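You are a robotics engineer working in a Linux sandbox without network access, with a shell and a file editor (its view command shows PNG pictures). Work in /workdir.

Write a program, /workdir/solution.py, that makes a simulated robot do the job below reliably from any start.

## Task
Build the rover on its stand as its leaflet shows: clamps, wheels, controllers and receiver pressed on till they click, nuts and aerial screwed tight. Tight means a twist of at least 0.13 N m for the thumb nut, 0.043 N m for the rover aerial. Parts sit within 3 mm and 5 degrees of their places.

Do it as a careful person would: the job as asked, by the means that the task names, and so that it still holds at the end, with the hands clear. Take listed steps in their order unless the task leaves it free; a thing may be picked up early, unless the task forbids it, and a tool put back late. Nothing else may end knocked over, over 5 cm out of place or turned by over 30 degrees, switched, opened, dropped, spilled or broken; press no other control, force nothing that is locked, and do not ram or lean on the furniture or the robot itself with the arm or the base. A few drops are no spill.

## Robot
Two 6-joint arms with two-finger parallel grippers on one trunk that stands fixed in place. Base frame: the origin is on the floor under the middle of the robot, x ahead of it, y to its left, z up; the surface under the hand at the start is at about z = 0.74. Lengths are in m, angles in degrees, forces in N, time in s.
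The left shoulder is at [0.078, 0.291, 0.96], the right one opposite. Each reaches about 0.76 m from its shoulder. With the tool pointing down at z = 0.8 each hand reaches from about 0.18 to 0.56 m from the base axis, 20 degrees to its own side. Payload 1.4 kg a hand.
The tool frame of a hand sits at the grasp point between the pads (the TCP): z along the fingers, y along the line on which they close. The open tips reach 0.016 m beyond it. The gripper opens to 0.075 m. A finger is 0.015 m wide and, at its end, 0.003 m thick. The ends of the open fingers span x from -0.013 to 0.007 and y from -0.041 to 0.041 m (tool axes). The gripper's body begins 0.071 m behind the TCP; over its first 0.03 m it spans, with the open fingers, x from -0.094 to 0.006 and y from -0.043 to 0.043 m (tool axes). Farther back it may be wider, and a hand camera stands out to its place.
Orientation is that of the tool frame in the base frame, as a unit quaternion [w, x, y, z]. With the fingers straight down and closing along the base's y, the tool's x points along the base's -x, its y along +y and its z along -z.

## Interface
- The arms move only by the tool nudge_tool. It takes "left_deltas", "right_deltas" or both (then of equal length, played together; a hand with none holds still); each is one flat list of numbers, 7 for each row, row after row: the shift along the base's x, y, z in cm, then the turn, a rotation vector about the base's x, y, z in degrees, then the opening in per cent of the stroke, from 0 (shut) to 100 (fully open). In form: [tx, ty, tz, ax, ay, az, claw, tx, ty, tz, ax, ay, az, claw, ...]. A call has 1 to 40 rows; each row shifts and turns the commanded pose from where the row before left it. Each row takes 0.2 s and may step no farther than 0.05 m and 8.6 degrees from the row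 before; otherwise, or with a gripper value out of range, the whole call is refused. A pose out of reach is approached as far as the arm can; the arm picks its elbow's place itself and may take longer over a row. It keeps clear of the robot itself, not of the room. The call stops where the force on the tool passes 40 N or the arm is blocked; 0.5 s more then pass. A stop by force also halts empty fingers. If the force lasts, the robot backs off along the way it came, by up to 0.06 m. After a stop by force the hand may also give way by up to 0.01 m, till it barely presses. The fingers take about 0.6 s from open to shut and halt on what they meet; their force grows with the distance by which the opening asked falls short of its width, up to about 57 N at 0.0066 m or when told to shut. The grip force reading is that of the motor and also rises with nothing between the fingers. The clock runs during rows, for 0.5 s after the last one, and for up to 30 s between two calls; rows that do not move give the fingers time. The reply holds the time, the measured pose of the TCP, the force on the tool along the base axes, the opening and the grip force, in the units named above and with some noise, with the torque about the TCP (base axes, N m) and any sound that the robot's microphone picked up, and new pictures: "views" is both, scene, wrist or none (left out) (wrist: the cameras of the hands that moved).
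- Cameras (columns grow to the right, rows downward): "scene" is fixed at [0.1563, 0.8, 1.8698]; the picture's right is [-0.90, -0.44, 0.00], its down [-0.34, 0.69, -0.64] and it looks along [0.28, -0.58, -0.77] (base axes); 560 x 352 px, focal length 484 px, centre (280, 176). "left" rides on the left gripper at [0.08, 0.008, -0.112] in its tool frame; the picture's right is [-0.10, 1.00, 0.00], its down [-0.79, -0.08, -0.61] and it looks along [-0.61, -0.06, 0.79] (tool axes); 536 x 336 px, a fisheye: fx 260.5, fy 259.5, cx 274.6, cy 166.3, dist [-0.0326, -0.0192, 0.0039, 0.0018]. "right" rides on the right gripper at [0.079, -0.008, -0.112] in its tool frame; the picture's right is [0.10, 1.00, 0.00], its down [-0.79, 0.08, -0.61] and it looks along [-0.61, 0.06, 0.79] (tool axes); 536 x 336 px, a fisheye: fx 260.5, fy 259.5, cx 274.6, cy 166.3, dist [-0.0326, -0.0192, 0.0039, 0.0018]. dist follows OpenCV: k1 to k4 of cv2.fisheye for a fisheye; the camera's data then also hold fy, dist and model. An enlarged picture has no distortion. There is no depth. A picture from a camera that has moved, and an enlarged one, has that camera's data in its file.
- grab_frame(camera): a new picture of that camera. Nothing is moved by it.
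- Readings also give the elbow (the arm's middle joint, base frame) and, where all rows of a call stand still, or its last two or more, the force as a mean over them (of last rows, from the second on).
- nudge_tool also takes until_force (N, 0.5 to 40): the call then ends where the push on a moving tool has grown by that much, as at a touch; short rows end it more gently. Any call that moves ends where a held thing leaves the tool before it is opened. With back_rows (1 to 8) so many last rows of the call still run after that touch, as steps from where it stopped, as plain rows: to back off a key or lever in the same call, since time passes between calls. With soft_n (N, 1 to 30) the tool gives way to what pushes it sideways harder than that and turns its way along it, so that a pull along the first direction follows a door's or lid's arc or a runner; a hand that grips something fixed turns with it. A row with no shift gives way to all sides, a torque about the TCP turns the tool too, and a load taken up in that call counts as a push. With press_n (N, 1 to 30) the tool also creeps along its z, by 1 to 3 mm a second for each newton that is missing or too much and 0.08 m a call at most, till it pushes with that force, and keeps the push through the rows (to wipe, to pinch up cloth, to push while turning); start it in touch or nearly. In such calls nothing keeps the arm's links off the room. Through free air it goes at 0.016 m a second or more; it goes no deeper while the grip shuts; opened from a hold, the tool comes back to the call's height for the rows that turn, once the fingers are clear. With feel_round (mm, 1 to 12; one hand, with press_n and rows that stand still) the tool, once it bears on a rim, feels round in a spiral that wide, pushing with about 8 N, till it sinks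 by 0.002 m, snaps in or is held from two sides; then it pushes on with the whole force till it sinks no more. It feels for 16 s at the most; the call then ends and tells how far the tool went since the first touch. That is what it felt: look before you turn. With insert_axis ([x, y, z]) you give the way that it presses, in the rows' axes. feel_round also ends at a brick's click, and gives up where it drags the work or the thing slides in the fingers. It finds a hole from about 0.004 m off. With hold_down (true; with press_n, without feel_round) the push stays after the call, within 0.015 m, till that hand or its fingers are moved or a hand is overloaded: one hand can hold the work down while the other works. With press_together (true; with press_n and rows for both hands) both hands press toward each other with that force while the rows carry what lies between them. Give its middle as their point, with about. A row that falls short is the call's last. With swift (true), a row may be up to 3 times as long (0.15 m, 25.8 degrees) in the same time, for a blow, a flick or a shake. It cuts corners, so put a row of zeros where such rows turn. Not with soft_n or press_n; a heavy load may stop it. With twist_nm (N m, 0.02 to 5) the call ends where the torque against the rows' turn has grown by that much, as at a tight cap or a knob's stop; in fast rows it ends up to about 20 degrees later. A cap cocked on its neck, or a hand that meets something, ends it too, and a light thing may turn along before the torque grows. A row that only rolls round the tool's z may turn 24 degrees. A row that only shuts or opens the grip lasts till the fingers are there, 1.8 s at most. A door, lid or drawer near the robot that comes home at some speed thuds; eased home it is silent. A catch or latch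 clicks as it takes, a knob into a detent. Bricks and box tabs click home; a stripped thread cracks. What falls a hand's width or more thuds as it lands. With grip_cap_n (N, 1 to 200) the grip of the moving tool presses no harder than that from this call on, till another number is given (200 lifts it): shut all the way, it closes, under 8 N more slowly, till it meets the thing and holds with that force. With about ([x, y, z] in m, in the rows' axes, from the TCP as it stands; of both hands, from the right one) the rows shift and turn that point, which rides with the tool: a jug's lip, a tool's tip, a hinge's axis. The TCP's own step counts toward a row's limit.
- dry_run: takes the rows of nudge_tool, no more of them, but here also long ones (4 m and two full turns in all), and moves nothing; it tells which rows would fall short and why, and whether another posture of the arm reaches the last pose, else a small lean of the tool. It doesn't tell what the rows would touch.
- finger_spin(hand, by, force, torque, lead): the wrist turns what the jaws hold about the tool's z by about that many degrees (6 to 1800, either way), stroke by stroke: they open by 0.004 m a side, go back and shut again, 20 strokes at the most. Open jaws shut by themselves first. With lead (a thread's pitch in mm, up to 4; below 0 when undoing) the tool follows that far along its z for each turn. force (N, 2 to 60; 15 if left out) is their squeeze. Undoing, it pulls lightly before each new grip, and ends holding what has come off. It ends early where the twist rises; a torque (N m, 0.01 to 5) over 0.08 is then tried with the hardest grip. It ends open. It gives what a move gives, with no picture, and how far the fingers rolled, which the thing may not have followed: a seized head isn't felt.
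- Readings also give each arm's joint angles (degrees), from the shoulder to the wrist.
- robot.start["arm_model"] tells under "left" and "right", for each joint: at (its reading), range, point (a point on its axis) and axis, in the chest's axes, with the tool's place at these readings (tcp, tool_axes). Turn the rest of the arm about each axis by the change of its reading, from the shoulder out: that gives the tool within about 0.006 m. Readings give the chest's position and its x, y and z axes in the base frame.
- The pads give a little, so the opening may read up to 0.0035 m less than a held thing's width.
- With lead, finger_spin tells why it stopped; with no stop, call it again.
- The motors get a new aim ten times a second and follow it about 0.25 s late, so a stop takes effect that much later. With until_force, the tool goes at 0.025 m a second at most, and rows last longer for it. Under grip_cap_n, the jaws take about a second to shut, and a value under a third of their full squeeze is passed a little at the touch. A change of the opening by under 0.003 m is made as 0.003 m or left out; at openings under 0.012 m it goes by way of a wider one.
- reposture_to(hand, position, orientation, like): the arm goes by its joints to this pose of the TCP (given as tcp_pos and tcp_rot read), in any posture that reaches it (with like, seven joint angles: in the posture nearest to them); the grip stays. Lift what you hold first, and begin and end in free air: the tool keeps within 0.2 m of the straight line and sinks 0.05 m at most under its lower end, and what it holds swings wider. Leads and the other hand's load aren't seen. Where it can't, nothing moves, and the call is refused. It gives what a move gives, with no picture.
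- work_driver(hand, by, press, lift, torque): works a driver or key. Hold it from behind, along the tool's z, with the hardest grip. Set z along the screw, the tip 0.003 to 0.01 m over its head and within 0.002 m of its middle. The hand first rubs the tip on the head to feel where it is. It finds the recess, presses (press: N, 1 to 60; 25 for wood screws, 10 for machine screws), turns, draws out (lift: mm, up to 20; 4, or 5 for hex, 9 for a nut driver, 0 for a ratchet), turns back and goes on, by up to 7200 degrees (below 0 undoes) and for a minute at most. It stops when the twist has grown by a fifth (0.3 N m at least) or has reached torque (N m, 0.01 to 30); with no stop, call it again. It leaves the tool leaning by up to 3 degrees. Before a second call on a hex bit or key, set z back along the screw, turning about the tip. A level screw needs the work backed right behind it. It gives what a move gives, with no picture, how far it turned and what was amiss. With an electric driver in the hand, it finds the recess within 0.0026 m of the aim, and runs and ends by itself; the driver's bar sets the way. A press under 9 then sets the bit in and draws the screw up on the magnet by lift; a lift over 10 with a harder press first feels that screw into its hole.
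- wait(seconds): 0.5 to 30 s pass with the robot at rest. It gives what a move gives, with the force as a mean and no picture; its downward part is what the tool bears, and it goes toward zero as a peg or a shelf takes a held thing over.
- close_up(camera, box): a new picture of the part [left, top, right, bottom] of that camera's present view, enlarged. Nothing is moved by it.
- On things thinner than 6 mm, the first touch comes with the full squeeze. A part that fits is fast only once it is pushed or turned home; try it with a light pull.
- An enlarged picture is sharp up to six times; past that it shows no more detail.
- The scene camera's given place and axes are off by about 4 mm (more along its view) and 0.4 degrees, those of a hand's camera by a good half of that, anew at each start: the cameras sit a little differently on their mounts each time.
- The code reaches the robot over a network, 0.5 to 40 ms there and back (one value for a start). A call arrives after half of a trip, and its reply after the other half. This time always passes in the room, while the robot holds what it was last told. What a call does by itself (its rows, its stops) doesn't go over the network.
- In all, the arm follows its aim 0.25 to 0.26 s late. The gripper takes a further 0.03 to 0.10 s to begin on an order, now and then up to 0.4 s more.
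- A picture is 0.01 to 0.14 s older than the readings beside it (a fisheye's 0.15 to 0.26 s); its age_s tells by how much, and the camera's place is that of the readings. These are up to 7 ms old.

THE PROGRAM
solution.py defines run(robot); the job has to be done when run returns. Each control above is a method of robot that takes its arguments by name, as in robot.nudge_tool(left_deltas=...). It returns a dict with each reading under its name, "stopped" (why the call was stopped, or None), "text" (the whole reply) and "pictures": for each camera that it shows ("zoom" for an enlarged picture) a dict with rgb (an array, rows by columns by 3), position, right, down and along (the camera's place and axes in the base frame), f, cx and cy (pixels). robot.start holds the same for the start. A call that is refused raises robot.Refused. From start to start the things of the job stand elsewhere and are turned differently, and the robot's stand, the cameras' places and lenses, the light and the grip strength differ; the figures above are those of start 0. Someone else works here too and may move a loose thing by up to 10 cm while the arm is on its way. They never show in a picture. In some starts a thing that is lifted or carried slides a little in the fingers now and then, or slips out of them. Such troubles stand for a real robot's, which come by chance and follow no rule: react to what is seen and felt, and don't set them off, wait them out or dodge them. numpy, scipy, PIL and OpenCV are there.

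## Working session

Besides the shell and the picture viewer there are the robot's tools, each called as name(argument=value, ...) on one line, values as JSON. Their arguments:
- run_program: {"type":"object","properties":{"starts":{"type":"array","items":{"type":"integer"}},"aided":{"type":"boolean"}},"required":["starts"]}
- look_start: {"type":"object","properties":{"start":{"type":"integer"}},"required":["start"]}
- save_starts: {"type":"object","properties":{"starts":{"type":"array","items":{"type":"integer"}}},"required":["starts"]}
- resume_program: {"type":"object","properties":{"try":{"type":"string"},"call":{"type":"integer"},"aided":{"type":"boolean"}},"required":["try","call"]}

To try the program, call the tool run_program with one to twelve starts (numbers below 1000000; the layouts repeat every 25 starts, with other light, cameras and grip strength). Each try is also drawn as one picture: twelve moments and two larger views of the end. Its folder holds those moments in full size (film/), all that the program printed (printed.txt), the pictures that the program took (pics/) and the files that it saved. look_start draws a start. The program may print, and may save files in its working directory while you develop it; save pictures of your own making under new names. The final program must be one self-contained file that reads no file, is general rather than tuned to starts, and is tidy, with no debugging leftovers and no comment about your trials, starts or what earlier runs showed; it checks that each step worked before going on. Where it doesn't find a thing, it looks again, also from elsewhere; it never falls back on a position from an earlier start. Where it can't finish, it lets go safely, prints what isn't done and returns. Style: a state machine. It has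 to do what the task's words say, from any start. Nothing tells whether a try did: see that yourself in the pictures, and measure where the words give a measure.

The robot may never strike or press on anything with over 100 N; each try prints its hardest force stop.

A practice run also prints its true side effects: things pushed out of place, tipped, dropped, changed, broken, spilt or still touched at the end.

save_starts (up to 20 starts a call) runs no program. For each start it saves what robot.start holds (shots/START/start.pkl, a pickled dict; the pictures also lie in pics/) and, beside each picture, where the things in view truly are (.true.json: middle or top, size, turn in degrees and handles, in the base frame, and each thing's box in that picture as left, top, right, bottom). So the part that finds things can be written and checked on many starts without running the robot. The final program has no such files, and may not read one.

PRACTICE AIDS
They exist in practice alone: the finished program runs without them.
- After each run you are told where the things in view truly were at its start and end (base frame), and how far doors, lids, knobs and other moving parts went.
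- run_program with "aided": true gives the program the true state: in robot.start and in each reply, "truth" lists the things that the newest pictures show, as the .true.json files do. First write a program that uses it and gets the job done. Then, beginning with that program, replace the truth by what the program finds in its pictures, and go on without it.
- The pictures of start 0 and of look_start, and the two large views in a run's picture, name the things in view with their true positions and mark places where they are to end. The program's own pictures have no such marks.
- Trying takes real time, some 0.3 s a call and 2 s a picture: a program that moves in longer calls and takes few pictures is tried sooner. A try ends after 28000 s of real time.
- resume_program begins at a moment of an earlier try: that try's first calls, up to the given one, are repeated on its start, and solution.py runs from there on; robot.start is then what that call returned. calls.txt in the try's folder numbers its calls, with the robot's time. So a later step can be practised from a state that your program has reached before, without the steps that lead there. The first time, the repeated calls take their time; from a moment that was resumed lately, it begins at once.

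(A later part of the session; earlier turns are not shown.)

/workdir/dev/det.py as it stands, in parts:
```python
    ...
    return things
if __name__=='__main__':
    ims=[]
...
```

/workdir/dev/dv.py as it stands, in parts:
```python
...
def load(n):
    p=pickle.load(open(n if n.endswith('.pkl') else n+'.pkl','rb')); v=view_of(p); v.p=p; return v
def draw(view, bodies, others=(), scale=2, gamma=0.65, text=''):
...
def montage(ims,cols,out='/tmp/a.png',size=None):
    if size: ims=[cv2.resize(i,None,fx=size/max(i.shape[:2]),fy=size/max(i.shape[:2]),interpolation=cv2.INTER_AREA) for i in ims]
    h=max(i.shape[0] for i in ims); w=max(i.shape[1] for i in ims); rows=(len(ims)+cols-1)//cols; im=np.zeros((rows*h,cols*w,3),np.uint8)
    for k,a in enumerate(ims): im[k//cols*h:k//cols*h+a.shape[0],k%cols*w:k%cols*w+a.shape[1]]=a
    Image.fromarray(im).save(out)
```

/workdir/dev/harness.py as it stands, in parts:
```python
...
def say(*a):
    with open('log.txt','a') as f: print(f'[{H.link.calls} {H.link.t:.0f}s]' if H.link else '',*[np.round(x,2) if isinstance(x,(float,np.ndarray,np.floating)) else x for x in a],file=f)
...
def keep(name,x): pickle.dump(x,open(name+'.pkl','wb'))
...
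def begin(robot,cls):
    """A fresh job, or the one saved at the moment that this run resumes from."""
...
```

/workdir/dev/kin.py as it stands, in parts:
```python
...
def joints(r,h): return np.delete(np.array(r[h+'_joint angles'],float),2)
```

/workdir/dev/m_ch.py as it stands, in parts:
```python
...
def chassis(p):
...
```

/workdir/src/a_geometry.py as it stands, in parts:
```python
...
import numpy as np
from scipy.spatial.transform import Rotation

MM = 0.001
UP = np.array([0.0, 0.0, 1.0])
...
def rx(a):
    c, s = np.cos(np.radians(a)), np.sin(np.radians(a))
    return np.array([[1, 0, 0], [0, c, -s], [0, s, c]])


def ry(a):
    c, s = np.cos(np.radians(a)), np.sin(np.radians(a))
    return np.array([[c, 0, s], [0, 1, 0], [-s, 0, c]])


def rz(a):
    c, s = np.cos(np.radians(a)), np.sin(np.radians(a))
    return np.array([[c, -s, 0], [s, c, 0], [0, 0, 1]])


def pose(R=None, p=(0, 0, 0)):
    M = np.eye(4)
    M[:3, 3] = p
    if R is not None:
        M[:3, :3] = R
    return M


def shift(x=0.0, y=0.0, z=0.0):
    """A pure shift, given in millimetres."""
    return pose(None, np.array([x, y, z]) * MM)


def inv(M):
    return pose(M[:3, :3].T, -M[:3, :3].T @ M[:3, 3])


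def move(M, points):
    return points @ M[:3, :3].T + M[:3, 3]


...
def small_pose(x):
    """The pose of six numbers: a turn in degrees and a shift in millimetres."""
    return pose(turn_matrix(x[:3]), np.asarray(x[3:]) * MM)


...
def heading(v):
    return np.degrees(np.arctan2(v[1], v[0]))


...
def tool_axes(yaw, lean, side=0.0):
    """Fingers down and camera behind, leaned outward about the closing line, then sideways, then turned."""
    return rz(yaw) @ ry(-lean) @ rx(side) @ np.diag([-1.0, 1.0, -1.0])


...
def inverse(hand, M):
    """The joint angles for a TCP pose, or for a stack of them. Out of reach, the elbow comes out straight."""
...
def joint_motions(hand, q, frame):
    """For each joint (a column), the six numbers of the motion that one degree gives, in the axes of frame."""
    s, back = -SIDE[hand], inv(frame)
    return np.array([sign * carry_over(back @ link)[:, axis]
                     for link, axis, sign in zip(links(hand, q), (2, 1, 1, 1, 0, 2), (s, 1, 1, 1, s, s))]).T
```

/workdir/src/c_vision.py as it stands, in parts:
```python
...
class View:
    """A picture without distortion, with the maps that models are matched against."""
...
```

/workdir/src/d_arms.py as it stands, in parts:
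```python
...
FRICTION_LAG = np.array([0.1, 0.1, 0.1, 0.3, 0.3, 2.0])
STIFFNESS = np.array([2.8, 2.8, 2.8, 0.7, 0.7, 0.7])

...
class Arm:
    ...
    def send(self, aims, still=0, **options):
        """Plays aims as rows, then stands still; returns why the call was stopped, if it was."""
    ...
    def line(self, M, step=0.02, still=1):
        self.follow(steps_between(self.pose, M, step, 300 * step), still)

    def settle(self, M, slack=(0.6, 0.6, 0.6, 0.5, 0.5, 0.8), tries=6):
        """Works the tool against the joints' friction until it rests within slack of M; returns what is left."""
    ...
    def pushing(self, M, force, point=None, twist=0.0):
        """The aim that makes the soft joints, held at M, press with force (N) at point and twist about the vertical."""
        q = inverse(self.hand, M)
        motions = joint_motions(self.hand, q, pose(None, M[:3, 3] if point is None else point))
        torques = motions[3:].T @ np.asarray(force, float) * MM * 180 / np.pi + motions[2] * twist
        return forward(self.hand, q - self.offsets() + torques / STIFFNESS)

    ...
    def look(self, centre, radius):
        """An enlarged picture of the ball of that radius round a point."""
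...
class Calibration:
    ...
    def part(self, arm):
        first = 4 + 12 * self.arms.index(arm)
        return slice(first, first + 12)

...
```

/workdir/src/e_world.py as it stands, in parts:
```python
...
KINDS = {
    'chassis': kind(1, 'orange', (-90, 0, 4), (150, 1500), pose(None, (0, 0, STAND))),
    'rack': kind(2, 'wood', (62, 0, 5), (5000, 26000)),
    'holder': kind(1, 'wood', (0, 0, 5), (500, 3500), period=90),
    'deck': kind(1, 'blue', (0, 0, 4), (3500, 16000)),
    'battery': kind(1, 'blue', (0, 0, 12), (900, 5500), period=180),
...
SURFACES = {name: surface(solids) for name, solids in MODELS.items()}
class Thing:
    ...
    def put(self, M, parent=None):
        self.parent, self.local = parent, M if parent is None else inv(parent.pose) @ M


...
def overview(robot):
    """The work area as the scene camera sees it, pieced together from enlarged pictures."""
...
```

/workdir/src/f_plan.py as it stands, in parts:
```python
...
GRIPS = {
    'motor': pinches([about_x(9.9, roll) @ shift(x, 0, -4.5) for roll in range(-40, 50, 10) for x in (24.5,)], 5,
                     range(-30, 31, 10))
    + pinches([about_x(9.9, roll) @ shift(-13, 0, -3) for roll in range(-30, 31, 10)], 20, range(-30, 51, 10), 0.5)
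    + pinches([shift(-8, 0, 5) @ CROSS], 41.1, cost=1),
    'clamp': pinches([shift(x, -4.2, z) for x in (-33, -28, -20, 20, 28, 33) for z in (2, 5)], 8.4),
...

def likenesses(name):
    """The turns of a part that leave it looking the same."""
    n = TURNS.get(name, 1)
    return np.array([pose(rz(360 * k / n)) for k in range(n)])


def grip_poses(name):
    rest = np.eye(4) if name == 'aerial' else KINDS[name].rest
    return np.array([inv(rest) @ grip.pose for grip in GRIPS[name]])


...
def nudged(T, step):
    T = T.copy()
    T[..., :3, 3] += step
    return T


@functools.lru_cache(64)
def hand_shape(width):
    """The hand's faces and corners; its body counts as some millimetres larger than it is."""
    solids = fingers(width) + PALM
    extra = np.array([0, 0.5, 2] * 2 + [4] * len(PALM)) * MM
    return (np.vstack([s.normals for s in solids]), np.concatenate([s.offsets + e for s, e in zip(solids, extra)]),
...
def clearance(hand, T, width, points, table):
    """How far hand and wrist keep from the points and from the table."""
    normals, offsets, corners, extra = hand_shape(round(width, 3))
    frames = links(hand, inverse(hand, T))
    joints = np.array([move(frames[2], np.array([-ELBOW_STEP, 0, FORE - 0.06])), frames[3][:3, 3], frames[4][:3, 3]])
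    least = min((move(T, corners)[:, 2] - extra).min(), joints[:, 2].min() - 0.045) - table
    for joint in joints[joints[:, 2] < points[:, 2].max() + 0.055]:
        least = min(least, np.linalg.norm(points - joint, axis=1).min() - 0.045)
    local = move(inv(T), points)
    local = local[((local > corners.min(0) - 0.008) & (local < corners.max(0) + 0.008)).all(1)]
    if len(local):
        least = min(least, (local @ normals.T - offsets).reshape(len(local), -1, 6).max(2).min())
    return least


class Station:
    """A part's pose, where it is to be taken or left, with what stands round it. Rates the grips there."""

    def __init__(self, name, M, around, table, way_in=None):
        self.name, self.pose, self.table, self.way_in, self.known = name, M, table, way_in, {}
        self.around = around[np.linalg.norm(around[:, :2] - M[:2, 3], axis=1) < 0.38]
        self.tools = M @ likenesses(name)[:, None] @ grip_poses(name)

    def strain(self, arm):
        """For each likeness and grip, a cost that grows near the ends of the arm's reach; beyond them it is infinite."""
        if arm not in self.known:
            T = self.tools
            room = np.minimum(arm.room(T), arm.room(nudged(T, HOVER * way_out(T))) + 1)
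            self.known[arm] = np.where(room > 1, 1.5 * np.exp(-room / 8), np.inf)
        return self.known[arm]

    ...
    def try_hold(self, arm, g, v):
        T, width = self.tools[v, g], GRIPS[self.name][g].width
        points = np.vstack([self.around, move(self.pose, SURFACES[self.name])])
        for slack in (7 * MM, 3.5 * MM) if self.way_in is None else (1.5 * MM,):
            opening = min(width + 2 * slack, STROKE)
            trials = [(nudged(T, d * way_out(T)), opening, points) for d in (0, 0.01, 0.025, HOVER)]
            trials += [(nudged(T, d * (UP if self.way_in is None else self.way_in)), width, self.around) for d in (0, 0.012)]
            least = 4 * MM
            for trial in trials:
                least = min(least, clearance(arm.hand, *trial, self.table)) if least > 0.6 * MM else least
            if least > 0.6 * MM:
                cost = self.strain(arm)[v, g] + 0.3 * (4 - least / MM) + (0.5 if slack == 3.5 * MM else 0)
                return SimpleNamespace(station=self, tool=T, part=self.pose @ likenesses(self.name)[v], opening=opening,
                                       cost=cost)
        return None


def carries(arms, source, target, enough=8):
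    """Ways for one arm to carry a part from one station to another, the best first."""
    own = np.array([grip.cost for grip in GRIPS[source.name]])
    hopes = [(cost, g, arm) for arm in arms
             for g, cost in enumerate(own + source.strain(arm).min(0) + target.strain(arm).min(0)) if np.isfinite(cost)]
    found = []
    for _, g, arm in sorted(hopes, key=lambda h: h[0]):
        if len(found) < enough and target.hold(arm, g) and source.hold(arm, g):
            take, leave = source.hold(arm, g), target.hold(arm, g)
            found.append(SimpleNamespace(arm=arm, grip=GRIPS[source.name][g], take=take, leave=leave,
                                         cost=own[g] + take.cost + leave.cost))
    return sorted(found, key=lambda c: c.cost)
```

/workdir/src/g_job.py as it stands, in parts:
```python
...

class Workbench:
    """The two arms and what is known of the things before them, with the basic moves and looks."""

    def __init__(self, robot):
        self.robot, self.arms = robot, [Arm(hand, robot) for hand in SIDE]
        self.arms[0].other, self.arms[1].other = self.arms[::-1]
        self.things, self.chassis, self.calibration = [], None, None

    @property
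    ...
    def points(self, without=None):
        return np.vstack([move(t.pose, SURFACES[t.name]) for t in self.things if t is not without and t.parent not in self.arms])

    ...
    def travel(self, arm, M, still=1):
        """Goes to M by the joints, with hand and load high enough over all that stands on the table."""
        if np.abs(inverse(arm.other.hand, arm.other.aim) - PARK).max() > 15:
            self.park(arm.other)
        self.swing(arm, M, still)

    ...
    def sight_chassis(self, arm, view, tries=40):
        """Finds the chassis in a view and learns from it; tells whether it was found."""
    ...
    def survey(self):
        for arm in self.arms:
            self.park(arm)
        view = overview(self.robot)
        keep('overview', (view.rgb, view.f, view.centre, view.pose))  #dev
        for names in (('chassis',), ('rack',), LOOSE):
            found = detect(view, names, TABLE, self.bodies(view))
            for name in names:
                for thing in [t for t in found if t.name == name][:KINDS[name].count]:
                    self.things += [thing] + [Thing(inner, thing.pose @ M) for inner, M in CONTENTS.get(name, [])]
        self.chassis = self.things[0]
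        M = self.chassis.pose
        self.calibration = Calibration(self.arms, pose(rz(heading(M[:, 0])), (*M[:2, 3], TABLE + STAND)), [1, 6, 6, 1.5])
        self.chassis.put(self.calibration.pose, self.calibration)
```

View /tmp/a.png

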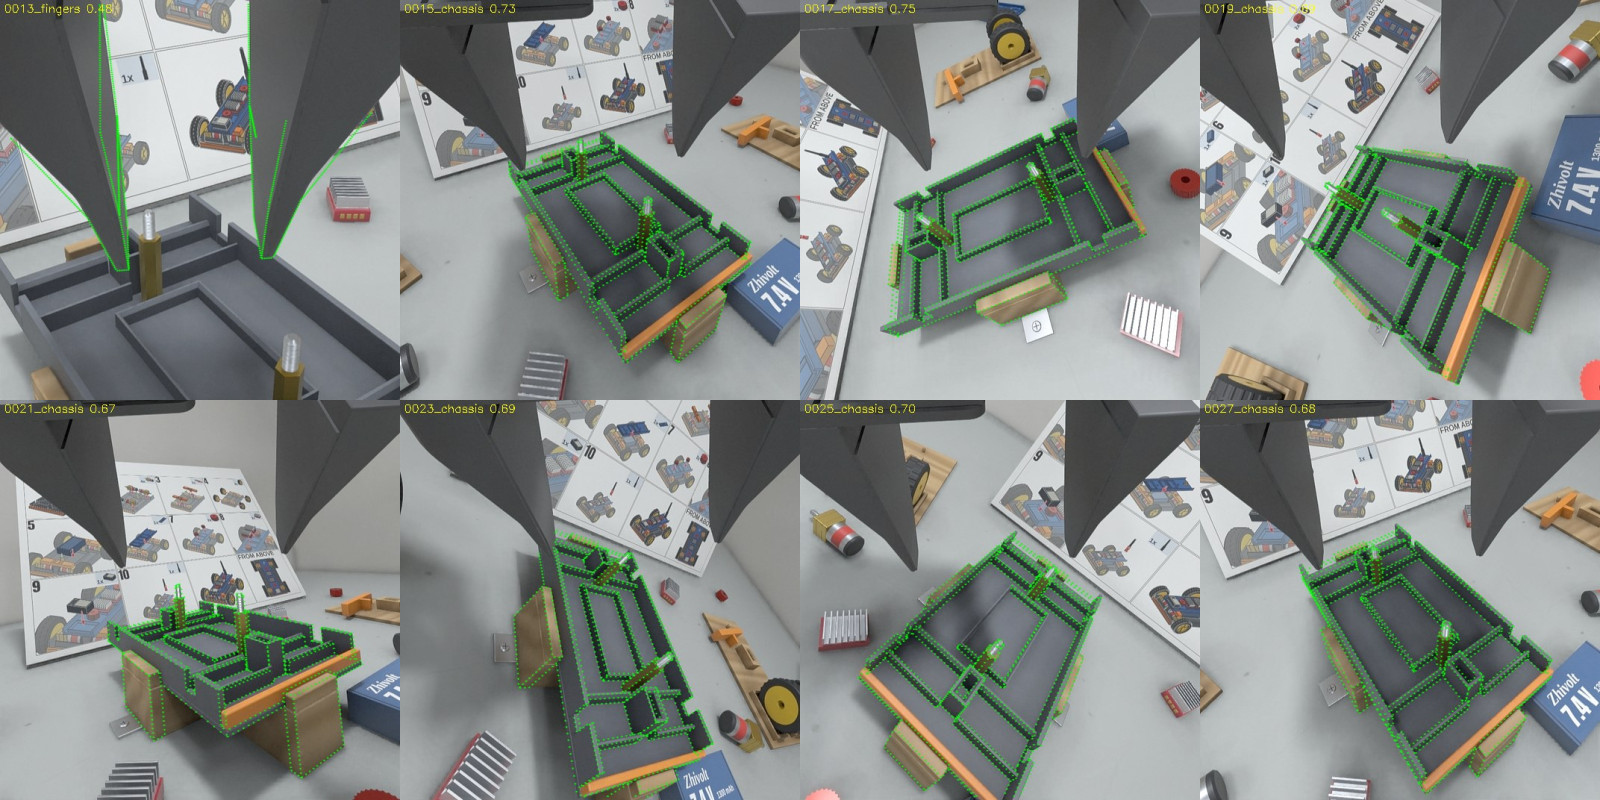

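```bash
cd /workdir; echo "011/0045 011/0048" > dev/resume.txt; cat > solution.py <<'EOF'
import sys; sys.path.insert(0,'/workdir/dev')
from harness import *
from g_job import *
def run(robot):
    w=begin(robot,Workbench); a=w.arms[1]; log=[]
    C=w.chassis.pose
    def rec(tag):
        tip=move(inv(C)@a.pose,np.array([(x,0,0.016) for x in (-.0056,.006)])); tip=tip[tip[:,2].argmin()]
        qa,qr=inverse(a.hand,a.aim),inverse(a.hand,a.read)
        m=joint_motions(a.hand,qr,pose(None,a.read[:3,3])); tau=-(m[3:].T@a.force*MM*180/np.pi+m[:3].T@a.torque)
        say(tag,tip*1000,qa-qr,tau,a.force); log.append((tag,qa,qr,tau,tip))
    R=tool_axes(10,35); M=pose(R,move(C,np.array([0,0,0.004]))-R@(0.006,0,0.016))
    a.claw=0
    w.travel(a,nudged(M,UP*0.04),3); w.sight_chassis(a,a.look(C[:3,3],0.09)); C=w.chassis.pose
    a.line(M); say(a.settle(M)); rec('at')
    for k in range(7):
        a.send([nudged(a.aim,-UP*0.002)],3); rec('down')
    M=a.pose
    for f in (5,10,20,30,10):
        a.send([a.pushing(M,(0,0,-f))],4); rec(f'push{f}')
    for f in ((0,5,-20),(0,-5,-20),(5,0,-20),(-5,0,-20)):
        a.send([a.pushing(M,f)],4); rec(f'push{f}')
    a.send([a.pushing(M,(0,0,-20))],4); M=a.pose
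    for f in ((0,8,-4),(0,16,-4),(0,24,-4),(0,32,-4)):
        a.send([a.pushing(M,f)],4); rec(f'push{f}')
    a.line(nudged(M,UP*0.04),still=3); w.sight_chassis(a,a.look(C[:3,3],0.09))
    keep('log',log)
EOF
```

```text
(no output)
```

resume_program(try="011_start3", call=45)

```text
start 3: the program ran to its end; ended at 131 s after 31 calls; force stops 0; side effects: none; picture: runs/012_start3/film.png
truly, at the start (base frame, m): gear motor middle [0.349, 0.1, 0.75], turned 85.0 degrees; gear motor middle [0.387, -0.129, 0.75], turned 82.0 degrees; gear motor middle [0.531, 0.198, 0.75], turned 92.0 degrees; gear motor middle [0.47, -0.152, 0.75], turned 60.0 degrees; rover battery middle [0.444, -0.048, 0.749], turned -179.0 degrees; rover deck middle [0.492, -0.45, 0.747], turned -154.0 degrees; rover wheel middle [0.617, 0.195, 0.772], turned 136.0 degrees; rover wheel middle [0.483, -0.232, 0.772], turned 104.0 degrees; rover wheel middle [0.597, 0.243, 0.772], turned 136.0 degrees; rover wheel middle [0.48, -0.284, 0.772], turned 104.0 degrees; motor clamp middle [0.442, 0.224, 0.748], turned -145.0 degrees; thumb nut middle [0.412, 0.044, 0.746], turned 41.0 degrees; motor clamp middle [0.579, -0.237, 0.753], turned 98.0 degrees; thumb nut middle [0.671, -0.315, 0.746], turned 86.0 degrees; motor controller middle [0.644, -0.144, 0.748], turned 145.0 degrees; motor controller middle [0.48, 0.115, 0.748], turned -38.0 degrees
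truly, at the end (base frame, m): gear motor middle [0.349, 0.1, 0.75], turned 85.0 degrees; gear motor middle [0.387, -0.129, 0.75], turned 82.0 degrees; gear motor middle [0.531, 0.198, 0.75], turned 92.0 degrees; gear motor middle [0.47, -0.152, 0.75], turned 60.0 degrees; rover battery middle [0.444, -0.048, 0.749], turned -179.0 degrees; rover deck middle [0.492, -0.45, 0.747], turned -154.0 degrees; rover wheel middle [0.617, 0.195, 0.772], turned 136.0 degrees; rover wheel middle [0.483, -0.232, 0.772], turned 104.0 degrees; rover wheel middle [0.597, 0.243, 0.772], turned 136.0 degrees; rover wheel middle [0.48, -0.284, 0.772], turned 104.0 degrees; motor clamp middle [0.442, 0.224, 0.748], turned -145.0 degrees; thumb nut middle [0.412, 0.044, 0.746], turned 41.0 degrees; motor clamp middle [0.579, -0.237, 0.753], turned 98.0 degrees; thumb nut middle [0.671, -0.315, 0.746], turned 86.0 degrees; motor controller middle [0.644, -0.144, 0.748], turned 145.0 degrees; motor controller middle [0.48, 0.115, 0.748], turned -38.0 degrees
```

```bash
cd /workdir; cat runs/012_start3/log.txt; head -3 runs/012_start3/calls.txt; tail -2 runs/012_start3/calls.txt
```

```text
[45 89s] resumed /workdir/runs/011_start3/ck/0045_calibrated.pkl
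[47 91s]   see chassis found 0.72 surprise 0.9 moved [ 0.05 -0.04 -0.11  0.17 -0.34  0.39]
[53 98s] [ 0.09 -0.33 -0.11  0.08  0.12  0.19]
[53 98s] at [0.17 0.11 3.9 ] [ 0.02 -0.41  0.41 -0.31  0.15  0.04] [-0.05 -0.52 -0.81 -0.58  0.    0.05] [-2.2 -1.4 -0.2]
[54 99s] down [0.11 0.05 3.79] [ 0.03 -0.27  0.59 -0.62  0.16  0.05] [ 0.16 -0.33 -0.8  -0.65 -0.07  0.04] [-2.45 -1.94  0.29]
[55 100s] down [-0.8  -0.49  3.  ] [ 0.01 -0.18  0.58 -0.42  0.13  0.08] [-0.04  0.61  0.59  0.31 -0.    0.01] [1.02 0.73 0.79]
[56 102s] down [-0.24 -0.2   1.11] [-0.01  0.01  0.24 -0.28  0.12  0.06] [0.03 0.62 0.6  0.32 0.01 0.  ] [1.07 0.61 0.79]
[57 103s] down [-0.47 -0.3   1.01] [-0.03  0.2   0.27 -0.4   0.06  0.08] [ 0.08  0.1  -0.5  -0.57 -0.02  0.08] [-2.14 -1.67  1.1 ]
[58 104s] down [-1.12 -0.94  1.01] [ 0.01  0.33  0.42 -0.49  0.12  0.13] [ 0.13  0.51  0.01 -0.24 -0.05  0.08] [-0.88 -0.94  1.45]
[59 106s] down [-1.52 -1.37  1.01] [-0.    0.51  0.5  -0.6   0.13  0.02] [ 0.    1.57  1.46  0.75  0.02 -0.02] [2.4  1.54 2.08]
[60 107s] down [-1.38 -1.32  0.91] [ 0.04  0.73  0.51 -0.83  0.15  0.05] [ 0.04  1.2   0.57  0.04 -0.07  0.04] [-0.47 -0.43  2.4 ]
[61 109s] push5 [-1.29 -1.24  0.82] [-0.13  1.05  0.47  0.78 -0.37 -0.06] [ 0.11  1.21  0.62  0.07 -0.07  0.02] [-0.17 -0.33  2.38]
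[62 110s] push10 [-1.17 -1.2  -0.08] [-0.04  2.01  0.94  1.64 -0.48  0.07] [-0.45  4.27  3.3   1.45  0.04 -0.12] [2.83 2.86 6.45]
[63 112s] push20 [-0.41 -1.09 -1.58] [ 0.04  3.72  2.53  2.52 -0.67  0.07] [ 0.02  4.99  2.07 -0.04 -0.24  0.06] [-3.72 -2.55 10.17]
[64 113s] push30 [-0.51  0.39 -3.35] [-0.25  5.53  3.71  3.89 -1.59  0.15] [-0.45  8.18  4.17  0.73 -0.25  0.01] [-3.35 -1.33 15.41]
[65 115s] push10 [-1.73 -0.12 -0.25] [-0.16  1.74  1.46  1.17 -1.14  0.24] [-0.19  2.55  0.87 -0.2  -0.13  0.01] [-3.   -1.53  5.45]
[66 116s] push(0, 5, -20) [ 0.57 -3.22 -1.46] [ 0.42  3.56  2.08  1.83 -2.21  0.42] [ 0.49  5.03  2.32  0.18 -0.41  0.15] [-2.18 -2.56  9.92]
[67 118s] push(0, -5, -20) [-0.6  -0.28 -2.35] [-0.87  3.76  2.9   3.48 -0.36  0.03] [-1.17  5.86  2.97  0.51  0.02 -0.06] [-3.44  0.16 11.04]
[68 120s] push(5, 0, -20) [-0.81 -0.8  -1.56] [-0.8   3.33  2.33  1.11 -0.68  0.15] [-0.77  4.42  1.55 -0.31 -0.08  0.06] [-5.36 -2.01  9.4 ]
[69 121s] push(-5, 0, -20) [ 0.66 -2.15 -2.07] [ 0.07  4.02  2.7   4.05 -1.53  0.23] [ 0.15  5.54  2.87  0.54 -0.3   0.05] [-1.67 -1.45 10.37]
[71 124s] push(0, 8, -4) [  3.84 -16.13   1.98] [ 0.12 -0.02  1.81 -1.93 -0.96  0.02] [ 0.49 -0.27 -1.45 -1.34 -0.24  0.15] [-4.87 -4.47  1.49]
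[72 126s] push(0, 16, -4) [  4.16 -17.99   1.78] [ 1.57 -0.23  0.95 -2.86 -2.46  0.75] [ 1.96  0.76  0.69  0.35 -0.55  0.13] [ 3.13 -1.84  1.03]
[73 127s] push(0, 24, -4) [  4.69 -19.45   2.12] [ 2.68 -0.3  -0.1  -3.73 -4.5   1.28] [ 3.37 -0.13 -0.61 -0.56 -0.9   0.19] [ 1.32 -5.96  0.62]
[74 129s] push(0, 32, -4) [  5.41 -21.06   3.24] [ 3.69 -0.44 -0.81 -5.02 -6.82  1.67] [ 5.23 -1.21 -1.97 -1.4  -1.45  0.41] [  0.2  -10.74  -0.37]
[76 131s]   see chassis found 0.72 surprise 3.5 moved [ 0.09 -0.03 -0.07  0.14  0.66  0.86]
1 2.9 s nudge_tool
2 5.9 s nudge_tool
3 5.9 s close_up
75 130.8 s nudge_tool
76 130.9 s close_up
```

```bash
cd /workdir
python - <<'EOF'
s=open('src/d_arms.py').read()
s=s.replace("STIFFNESS = np.array([2.8, 2.8, 2.8, 0.7, 0.7, 0.7])","STIFFNESS = np.array([1.4, 1.4, 1.4, 0.175, 0.175, 0.175])")
open('src/d_arms.py','w').write(s)
s=open('src/g_job.py').read()
s=s.replace('''class Workbench:''','''def seat(name, x, y, z, R=None, way_in=UP, depth=0.0):
    """A part's place on the chassis, the side that it comes from, and how deep it sinks from its first touch (mm)."""
    return SimpleNamespace(name=name, pose=shift(x, y, z) @ pose(R), way_in=np.array(way_in, float), depth=depth * MM,
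                           thing=None, done=False)


def leaflet():
    """The steps in the leaflet's order; within a step, the far places come first."""
    on_deck, corners = POST_TOP + DECK_FLOOR, list(itertools.product((AXLE, -AXLE), (1, -1)))
    return [*[seat('motor', x, s * 35.6, 10, rz(90 * s) @ ry(90), depth=7) for x, s in corners],
            *[seat('clamp', x, 0, SOCKET_TOP, rz(90), depth=12) for x in (AXLE, -AXLE)],
            *[seat('wheel', x, s * 64, 10, rz(90 - 90 * s) @ rx(-90), (0, s, 0), 10) for x, s in corners],
            seat('battery', 0, 0, 0, depth=5.4), seat('deck', 0, 0, POST_TOP, depth=11.7),
            *[seat('nut', x, 0, on_deck, depth=8.7) for x in (POST, -POST)],
            *[seat('controller', x, 0, on_deck, rz(90), depth=4.4) for x in (15.7, -15.3)],
            seat('receiver', -71.4, 0, on_deck, rz(90), depth=4.4),
            seat('aerial', MAST, 0, POST_TOP + MAST_FOOT, depth=6.5)]


class Workbench:''')
s+='''
    # ------------------------------------------------------------ planning

    def staging_places(self, thing):
        """Poses on free parts of the table where a part can be laid down to be taken anew."""
        shape, around = SURFACES[thing.name][::7], cKDTree(self.points(thing)[:, :2])
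        middle, places = self.chassis.pose[1, 3], []
        for yaw in range(0, KINDS[thing.name].period, 20):
            spots = [pose(rz(yaw), (x, middle + y, self.table)) @ KINDS[thing.name].rest
                     for x in np.arange(0.32, 0.57, 0.04) for y in np.arange(-0.42, 0.33, 0.04)]
            places += [M for M in spots if around.query(move(M, shape)[:, :2], distance_upper_bound=0.022)[0].min() > 1]
        return places

    def route(self, things, place):
        """The next carry toward a seat: straight there if one grip suits both ends, else to a staging place."""
        M = self.chassis.pose
        target = Station(place.name, M @ place.pose, self.points(), self.table, M[:3, :3] @ place.way_in)
        sources = [Station(t.name, t.pose, self.points(t), self.table, thing=t) for t in things]
        best = min((c for source in sources for c in carries(self.arms, source, target)[:1]), key=lambda c: c.cost, default=None)
        if best and best.cost < 4:
            return best
        for source in sorted(sources, key=lambda s: min(s.strain(arm).min() for arm in self.arms)):
            around = self.points(source.thing)
            stages = [Station(place.name, P, around, self.table, UP) for P in self.staging_places(source.thing)[::3]]
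            stages = sorted(((hope(self.arms, source, s) + hope(self.arms, s, target), s) for s in stages), key=lambda h: h[0])
            for cost, stage in stages[:12]:
                first = np.isfinite(cost) and carries(self.arms, source, stage, 3)
                second = first and carries(self.arms, Station(place.name, stage.pose, around, self.table), target, 3)
                if second and (best is None or first[0].cost + second[0].cost < best.cost):
                    first[0].cost, first[0].staged = first[0].cost + second[0].cost, True
                    best = first[0]
            if best:
                return best
        return None
'''
open('src/g_job.py','w').write(s)
s=open('src/f_plan.py').read()
s=s.replace("def __init__(self, name, M, around, table, way_in=None):\n        self.name, self.pose, self.table, self.way_in, self.known = name, M, table, way_in, {}\n        self.around = around[np.linalg.norm(around[:, :2] - M[:2, 3], axis=1) < 0.38]\n        self.tools = M @ likenesses(name)[:, None] @ grip_poses(name)",
"def __init__(self, name, M, around, table, way_in=None, thing=None):\n        self.name, self.pose, self.around, self.table, self.way_in, self.thing = name, M, around, table, way_in, thing\n        self.tools, self.known = M @ grip_poses(name), {}")
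s=s.replace('''def grip_poses(name):
    rest = np.eye(4) if name == 'aerial' else KINDS[name].rest
    return np.array([inv(rest) @ grip.pose for grip in GRIPS[name]])''','''@functools.lru_cache
def grip_poses(name):
    """The tool's pose in the part's frame, for each likeness and grip."""
    rest = np.eye(4) if name == 'aerial' else KINDS[name].rest
    return likenesses(name)[:, None] @ inv(rest) @ np.array([grip.pose for grip in GRIPS[name]])''')
s=s.replace("def likenesses(name):","@functools.lru_cache\ndef likenesses(name):")
s=s.replace("points = np.vstack([self.around, move(self.pose, SURFACES[self.name])])","around = self.around[np.abs(self.around - T[:3, 3] + 0.13 * T[:3, 2]).max(1) < 0.21]\n        points = np.vstack([around, move(self.pose, SURFACES[self.name])])")
s=s.replace("width, self.around) for d","width, around) for d")
s=s.replace("for joint in joints[joints[:, 2] < points[:, 2].max() + 0.055]:","for joint in joints[joints[:, 2] < points[:, 2].max(initial=0) + 0.055]:")
s=s.replace("def carries(",'''def hope(arms, source, target):
    """The least that a carry can cost, going by the arms' reach alone."""
    own = np.array([grip.cost for grip in GRIPS[source.name]])
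    return min((own + source.strain(arm).min(0) + target.strain(arm).min(0)).min() for arm in arms)


def carries(''')
s=s.replace("cost=own[g] + take.cost + leave.cost))","cost=own[g] + take.cost + leave.cost, staged=False))")
open('src/f_plan.py','w').write(s)
s=open('src/a_geometry.py').read()
s=s.replace("from scipy.spatial.transform import Rotation","from scipy.spatial import cKDTree\nfrom scipy.spatial.transform import Rotation")
open('src/a_geometry.py','w').write(s)
s=open('src/g_job.py').read()
s=s.replace("        self.chassis = self.things[0]\n","""        self.chassis = self.things[0]
        for t in self.things:
            if t.name == 'wheel' and t.pose[1, 3] < self.chassis.pose[1, 3]:
                t.put(t.pose @ pose(ry(180)))
""")
open('src/g_job.py','w').write(s)
EOF
cat > dev/plan.py <<'EOF'
from harness import *
from g_job import *
import g_job
class Fake:
    def __init__(s,n): s.start=pickle.load(open(f'/workdir/shots/{n}/start.pkl','rb'))
def world(n):
    f=f'/tmp/world{n}.pkl'
    if os.path.exists(f): return pickle.load(open(f,'rb'))
    w=Workbench(Fake(n)); w.park=lambda a:None
    rgb,ff,c,P=pickle.load(open(sorted(glob.glob(f'/workdir/runs/*_start{n}/overview.pkl'))[-1],'rb'))
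    g_job.overview=lambda r:View(rgb,ff,c,P); builtins.keep=lambda *a:None
    w.survey(); del w.park; w.robot=None
    for a in w.arms: a.robot=None
    pickle.dump(w,open(f,'wb')); return w
def desc(h):
    T=h.tool; return f"lean{np.degrees(np.arccos(-T[2,2])):3.0f} az{heading(T[:,2]):4.0f} c{h.cost:.1f}"
if __name__=='__main__':
  for n in sys.argv[1:]:
    w=world(int(n)); print('start',n,w.chassis.pose[:2,3]*1000)
    for p in leaflet():
        t0=time.time(); line=''
        for k in range(3):
            c=w.route([t for t in w.things if t.name==p.name and t.parent is None],p)
            if c is None: line+=' NONE'; break
            t=c.take.station.thing
            line+=f" | {c.arm.hand[0]} w{c.grip.width*1000:.0f} {desc(c.take)} > {desc(c.leave)}"+(' STAGE' if c.staged else '')
            t.put(c.leave.part)
            if not c.staged: break
        ts=[t for t in w.things if t.name==p.name and t.parent is None]
        if c is None and not ts: continue
        t=t if c else ts[0]
        if c is None: line+=str(t.pose[:2,3]*1000)
        t.put(w.chassis.pose@p.pose,w.calibration)
        print(f'{p.name:10s}{time.time()-t0:4.1f}s',line)
EOF
cd dev; python plan.py 3 10
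```

```text
start 3 [543.9   35.81]
motor     14.3s  NONE[ 463.91 -138.17]
motor      1.2s  | l w5 lean 10 az  92 c0.1 > lean 10 az  90 c2.0
motor      6.5s  NONE[ 381.76 -116.  ]
motor      3.7s  NONE[343.99 110.78]
clamp      1.4s  NONE[435.97 234.17]
wheel      0.1s  | r w20 lean 15 az  -1 c0.0 > lean 15 az  -0 c0.8
wheel      0.2s  | l w20 lean 20 az  23 c0.0 > lean 20 az  -0 c0.8
wheel      0.2s  | r w20 lean 35 az  -2 c0.1 > lean 35 az  -0 c0.9
wheel      0.1s  | l w20 lean 30 az  23 c0.0 > lean 30 az  -0 c0.8
battery    1.8s  | r w35 lean 35 az  91 c0.0 > lean 35 az  -0 c0.7
deck       1.7s  | r w52 lean 15 az -64 c0.7 > lean 15 az  60 c0.8 STAGE | l w52 lean 25 az-120 c0.7 > lean 25 az  -0 c0.8
nut        0.3s  | l w20 lean 20 az -96 c0.0 > lean 20 az -30 c0.7
nut        0.1s  | r w20 lean 40 az  -3 c0.0 > lean 40 az  30 c0.7
controller 1.2s  | r w27 lean 35 az  55 c0.1 > lean 35 az  -0 c0.8
controller 5.6s  NONE[474.19 124.86]
receiver   1.0s  | l w34 lean  5 az 171 c0.0 > lean  5 az-110 c0.8 STAGE | l w34 lean 45 az-110 c0.1 > lean 45 az  -0 c0.9
aerial     0.1s  | l w12 lean 15 az  19 c0.6 > lean 15 az -30 c0.8
start 10 [560.96 -65.93]
motor     22.1s  NONE[615.62 110.92]
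motor     11.4s  NONE[ 615.25 -185.83]
motor      6.5s  NONE[ 525.51 -225.8 ]
motor      0.5s  | r w5 lean 10 az  67 c0.0 > lean 10 az -89 c1.5
clamp      4.6s  NONE[ 690.22 -142.95]
clamp      1.7s  NONE[320.09 205.24]
wheel      0.2s  | l w20 lean 46 az   9 c0.0 > lean 45 az   1 c0.9
wheel      0.2s  | r w20 lean 30 az  -5 c0.1 > lean 30 az   1 c0.8
wheel      0.1s  | l w20 lean 21 az   9 c0.0 > lean 20 az   1 c0.8
wheel      0.1s  | r w20 lean 15 az  -5 c0.0 > lean 15 az   1 c0.8
battery    0.2s  NONE[773.29 200.53]
deck       0.2s  | r w52 lean 30 az  11 c0.7 > lean 30 az   1 c0.8
nut        0.3s  | r w20 lean 35 az  31 c0.0 > lean 35 az  31 c0.7
nut        0.1s  | l w20 lean 35 az  75 c0.0 > lean 35 az -44 c0.7
receiver   2.5s  NONE[ 496.37 -103.96]
aerial     0.1s  | l w12 lean 55 az -33 c0.7 > lean 55 az -29 c0.8
```

```bash
cd /workdir/dev; cat ../runs/011_start10/log.txt | cut -c1-600; python - <<'EOF'
from plan import *
w=world(10)
for t in w.things: print(t.name,t.pose[:3,3]*1000,round(heading(t.pose[:,0])),round(t.merit,2))
v=View(*pickle.load(open('/workdir/runs/011_start10/overview.pkl','rb')))
montage([draw(v,[(t.solids,inv(v.pose)@t.pose) for t in w.things],scale=1)],1)
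EOF
```

```text
[13 6s] survey 8.59 [('chassis', 0.69), ('rack', 0.77), ('wheel', 0.0), ('wheel', 0.0), ('rack', 0.72), ('wheel', 0.0), ('wheel', 0.0), ('holder', 0.55), ('aerial', 0.0), ('deck', 0.81), ('battery', 0.82), ('clamp', 0.92), ('clamp', 0.72), ('motor', 0.77), ('motor', 0.74), ('motor', 0.7), ('motor', 0.51), ('nut', 0.68), ('nut', 0.51), ('receiver', 0.75)]
[16 21s]   see fingers found 0.54 surprise 1.2 moved [-0.01  0.    0.01 -1.16 -0.75  1.81]
[18 23s]   see chassis found 0.7 surprise 5.1 moved [ -2.17  -3.75  -2.68  -7.73 -26.65  14.91]
[20 29s]   see chassis found 0.8 surprise 1.5 moved [ 0.22 -0.12  0.09  0.72  0.04  0.84]
[22 33s]   see chassis found 0.72 surprise 10.9 moved [ 0.1   0.14  0.36 -0.36  1.35  1.8 ]
[24 38s]   see chassis found 0.67 surprise 2.7 moved [-0.05 -0.12  0.16 -1.04  0.86  1.04]
[26 42s]   see chassis found 0.73 surprise 7.5 moved [-0.19 -0.13 -0.04  1.32 -1.12 -0.22]
[28 46s]   see chassis found 0.73 surprise 1.5 moved [-0.06  0.07 -0.15 -0.13 -0.84 -0.37]
[30 50s]   see chassis found 0.73 surprise 0.5 moved [-0.09 -0.01 -0.05 -0.05 -0.09 -0.06]
[30 50s] left 7 [-2.07  1.03 -0.84  4.31 -0.13  1.39 -0.16  0.08  0.24  1.01 -1.56  0.5 ] cpu 15.79
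[34 60s]   see fingers found 0.56 surprise 2.4 moved [-0.13 -0.05 -0.04  1.69 -0.15  2.01]
[36 62s]   see chassis found 0.74 surprise 12.4 moved [  0.21   7.2   -3.6   -9.88 -22.8  -18.61]
[38 68s]   see chassis found 0.75 surprise 7.2 moved [-0.46  0.24  0.03 -0.38 -0.55 -2.35]
[40 72s]   see chassis found 0.7 surprise 7.0 moved [-0.28  0.56  0.32 -0.27  4.03 -0.16]
[42 76s]   see chassis found 0.66 surprise 3.0 moved [-0.05  0.07 -0.09  1.22  0.49 -1.11]
[44 81s]   see chassis found 0.72 surprise 7.2 moved [ 0.11 -0.16 -0.07 -0.61 -1.05  1.47]
[46 85s]   see chassis found 0.75 surprise 2.0 moved [ 0.01  0.08  0.1  -0.93 -0.41 -0.41]
[48 89s]   see chassis found 0.63 surprise 67.3 moved [-0.22  0.31 -0.05 -3.8  -2.54 -4.05]
[48 89s] right 7 [ 3.96 -0.81  0.77 -6.63  1.79 -3.01  0.03  0.13 -0.01  1.05 -2.23 -1.29] cpu 22.09
[48 89s] chassis [ 2.86  0.94 20.56 -0.57] [561.65 -45.36 771.93] sd [0.08 0.42 0.68 0.7  0.08 0.14 0.19 0.13 0.07 0.13 0.06 0.08 0.11 0.24 0.24 0.38 0.08 0.15 0.22 0.15 0.07 0.13 0.07 0.08 0.11 0.24 0.24 0.38]
chassis [560.96 -65.93 772.5 ] 1 0.69
rack [ 433.92 -397.13  739.93] -5 0.77
wheel [ 431.57 -423.05  772.21] 175 0.0
wheel [ 435.85 -371.23  772.25] 175 0.0
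rack [512.98 212.93 740.04] 9 0.72
wheel [516.8  187.24 772.36] 9 0.0
wheel [508.37 238.55 772.32] 9 0.0
holder [576.23 327.83 740.  ] -3 0.55
aerial [576.23 327.8  742.7 ] -3 0.0
deck [ 569.34 -522.03  740.17] 12 0.81
battery [773.29 200.53 739.98] 106 0.82
clamp [ 690.22 -142.95  747.78] -104 0.92
clamp [320.09 205.24 747.81] -113 0.72
motor [615.62 110.92 749.91] 66 0.77
motor [ 615.25 -185.83  749.88] -27 0.74
motor [ 525.51 -225.8   749.89] -71 0.7
motor [357.8   -2.86 749.86] 19 0.51
nut [463.24 339.39 739.94] 0 0.68
nut [ 595.07 -286.02  739.96] -14 0.51
receiver [ 496.37 -103.96  740.  ] 177 0.75
```

View /tmp/a.png

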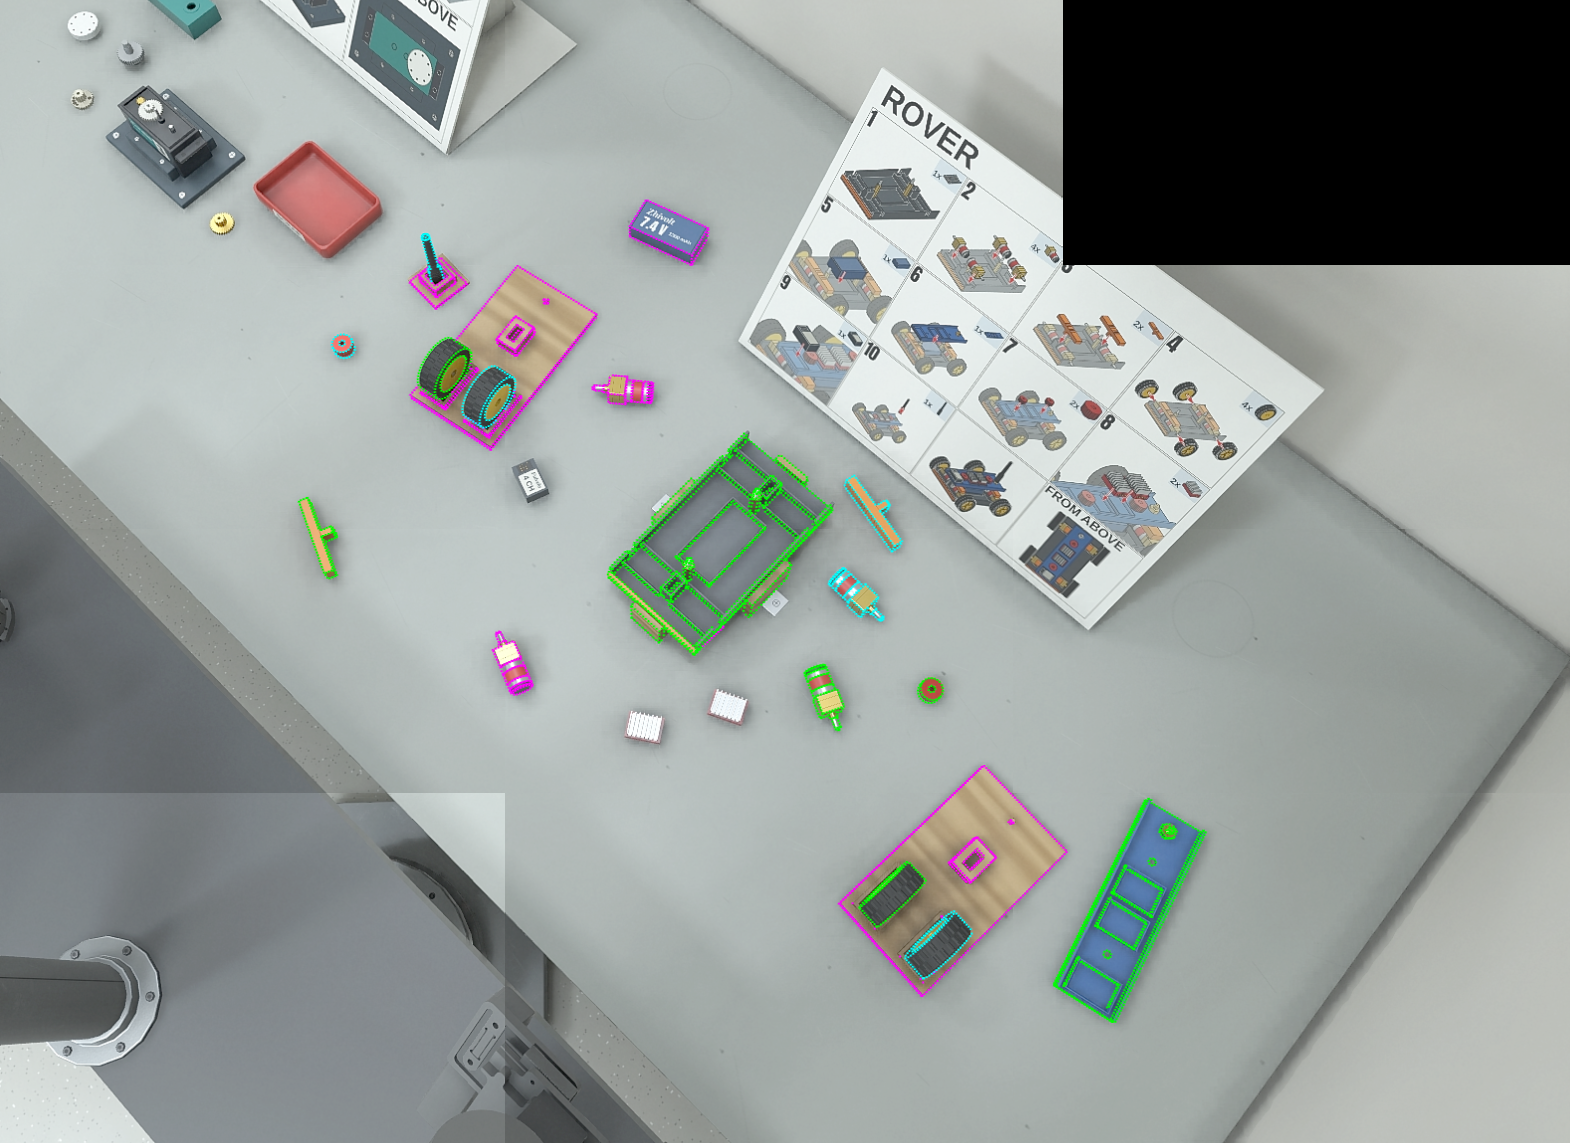

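```bash
cd /workdir/dev; cat > cal3.py <<'EOF'
from plan import *
NAME={'gear motor':'motor','rover battery':'battery','rover deck':'deck','motor clamp':'clamp','thumb nut':'nut','rover wheel':'wheel','motor controller':'controller'}
def true_chassis(n,w):
    T=json.load(open(f'/workdir/shots/{n}/pics/000_scene.true.json'))['things']; A=[];B=[]
    for t in T:
        name=NAME[t['name']]
        if name in('clamp','controller'): continue
        c=[x.pose[:2,3] for x in w.things if x.name==name]
        p=min(c,key=lambda p:np.linalg.norm(p-t['centre'][:2]))
        if np.linalg.norm(p-t['centre'][:2])<0.025: A.append(np.r_[p,1]);B.append(t['centre'][:2])
    X=np.linalg.lstsq(np.array(A),np.array(B),rcond=None)[0]
    C=w.chassis.pose; p=np.r_[C[:2,3],1]@X; d=np.r_[C[:2,0],0]@X
    return pose(rz(heading(d)),(*p,0.7725)), np.abs(np.array(A)@X-B).max()*1000
if __name__=='__main__':
  for n in (3,5,10):
    C,res=true_chassis(n,world(n)); print(n,C[:3,3]*1000,heading(C[:,0]),res)
    w=pickle.load(open(glob.glob(f'/workdir/runs/011_start{n}/ck/*')[0],'rb'))
    for s in w.calibration.sights:
        a=s.arm; e=w.calibration.mean[w.calibration.part(a)][6:]
        cam=C@inv(s.pose); tool=cam@inv(a.mount@small_pose(e))
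        read=s.read@inv(a.mount)
        print(a.hand[0],s.q,inverse(a.hand,tool)-inverse(a.hand,read),s.play)
EOF
python cal3.py
```

```text
3 [550.7   23.88 772.5 ] 179.6908915974566 0.9631554747872029
l [28.9 41.3 71.6 42.  90.2  0.5] [-1.44  0.44 -0.11  0.87 -2.63 -0.45] -0.11
l [ 35.6  37.   81.6  35.7  94.7 -64.7] [-1.61  0.2   0.49  0.57 -2.96 -0.59] -0.11
l [ 51.3  51.1  64.2  44.3 137.   -5. ] [-1.38 -0.43  2.44 -1.74 -2.62 -1.17] -0.11
l [ 30.4  19.1 128.9 -24.5  92.7  -0.5] [-1.63  0.41  0.49  0.1  -3.54 -0.77] 0.11
l [ 9.3 49.1 67.4 42.6 48.1  5.7] [-1.31  1.05 -1.66  2.14 -2.83 -0.34] 0.11
l [24.8 36.2 82.6 35.3 90.3 64.9] [-1.44  0.71 -0.72  1.32 -2.61 -0.42] -0.11
l [30.3 64.1 25.9 73.6 92.6  0. ] [-1.48  0.95 -1.01  1.17 -2.72 -0.36] -0.11
r [33.8 52.1 52.2 50.8 90.1 -0.1] [-0.32 -0.21  0.58  0.32  0.56  0.14] -0.05437241031413066
r [29.2 45.7 67.1 42.2 87.8 66. ] [-0.04  0.03 -0.05  0.9   0.76  0.16] 0.11
r [14.1 59.8 49.3 49.6 45.5  7.9] [-0.25 -0.53  1.09 -0.12  0.66  0.4 ] 0.11
r [ 33.7  26.  118.4 -20.5  89.4   0.4] [-0.29 -0.18  0.61  0.36  0.61 -0.07] -0.11
r [ 53.5  60.7  47.1  50.7 133.6  -7.1] [-0.23  0.44 -0.25  0.79  0.54  0.11] -0.11
r [ 38.9  45.   68.1  41.2  91.9 -65.4] [-0.14 -0.2   0.57  0.41  0.43  0.13] 0.11
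r [34.  51.8 52.4 49.7 89.9  0. ] [-0.15 -0.12  0.37  0.47  0.49  0.11] 0.11
5 [ 550.01 -176.05  772.5 ] 0.25187631962829127 1.0115607958616213
l [42.9 56.2 53.8 29.9 90.1  0.1] [-0.33  1.69 -2.33  3.37  0.77 -2.04] -0.11
l [ 48.9  57.8  49.3  34.9  92.4 -63.2] [-0.49  1.88 -2.65  3.57  0.61 -2.13] -0.11
l [ 62.1  73.1  28.2  37.6 136.8 -10.4] [-0.38  3.02 -4.28  3.52  0.48 -2.67] -0.11
l [ 44.5  42.3  90.2 -10.4  89.9   2.2] [-0.19  1.07 -0.88  2.51  0.58 -2.27] 0.11
l [26.  71.3 32.4 35.7 41.9 14.8] [-0.23  2.31 -3.78  4.43  0.61 -2.11] 0.11
l [39.4 58.  50.4 34.4 87.  68.1] [-0.33  2.07 -3.24  4.01  0.82 -2.01] -0.11
l [44.2 55.7 53.9 27.9 89.6  2.1] [-0.42  1.75 -2.35  3.42  0.64 -2.09] -0.11
r [15.6 32.  86.9 36.3 90.3  0.2] [ 0.45 -2.57  3.5  -3.1   0.72 -1.85] -0.11
r [ 7.9 28.6 95.8 33.1 87.  66.2] [ 0.6  -2.2   2.64 -2.42  0.78 -1.9 ] 0.11
r [-9.3 42.2 81.5 40.8 44.1  5. ] [-0.06 -2.31  3.24 -2.74  0.43 -2.46] 0.11
r [ 13.5  13.6 137.9 -24.6  89.5   2. ] [ 0.35 -2.27  2.74 -2.7   0.59 -1.95] -0.11
r [ 36.5  42.1  81.5  41.  134.5  -1.2] [ 0.92 -2.1   3.47 -3.02  0.71 -1.28] -0.11
r [ 19.8  28.4  96.   33.3  92.3 -62.8] [ 0.51 -2.52  3.38 -3.22  0.21 -1.88] 0.11
r [13.7 57.2 39.4 75.2 90.   1.6] [ 0.56 -4.7   8.27 -5.86  0.54 -1.88] 0.11
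10 [549.9  -75.08 772.5 ] 0.004562348048029679 1.0178557064143279
l [36.  53.4 52.3 44.2 89.9  0. ] [-1.24  4.03 -6.36  6.65  0.07  0.92] -0.08139323191482419
l [ 42.9  53.8  50.9  46.1  91.9 -66.4] [-1.44  3.69 -5.53  6.04 -0.22  0.78] -0.11
l [ 57.2  62.8  43.7  42.8 135.3 -10.5] [-1.54  3.28 -4.4   4.38 -0.26 -0.05] -0.11
l [ 38.5  30.9 109.5 -20.1  90.2  -1.4] [-1.29  2.61 -2.98  4.69 -0.58  0.8 ] 0.11
l [19.3 62.8 44.3 42.3 44.8  7.5] [-0.84  5.4  -9.44  8.67  0.11  1.08] 0.11
l [33.5 54.1 51.2 45.8 88.1 64.3] [-1.28  4.49 -7.3   7.38  0.04  0.97] -0.11
l [38.2 52.9 53.1 40.3 90.  -1.1] [-1.32  3.94 -6.05  6.47 -0.08  0.89] -0.11
r [26.  38.8 75.4 40.7 90.1  0. ] [ 2.35 -6.06  9.03 -9.29  3.17 -1.59] -0.06253738787124576
r [16.7 37.  82.8 41.8 85.2 67.5] [ 2.07 -6.32  9.06 -9.4   2.64 -1.77] 0.11
r [ 0.7 49.8 68.5 48.6 43.1  7.9] [  0.74  -7.59  12.48 -11.72   2.03  -2.83] 0.11
r [ 21.7  18.9 130.5 -17.9  87.9   3. ] [ 2.46 -5.34  6.77 -8.04  3.58 -1.94] -0.11
r [ 43.3  48.9  70.4  48.2 132.9  -2.3] [ 2.85 -4.22  6.7  -6.59  2.64  0.24] -0.11
r [ 27.5  35.2  85.5  41.4  90.6 -61.7] [ 2.5  -5.7   8.23 -9.1   2.77 -1.28] 0.11
r [21.9 59.3 36.4 76.3 88.3  3. ] [  1.98 -10.06  16.81 -13.73   2.15  -1.76] 0.11
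```

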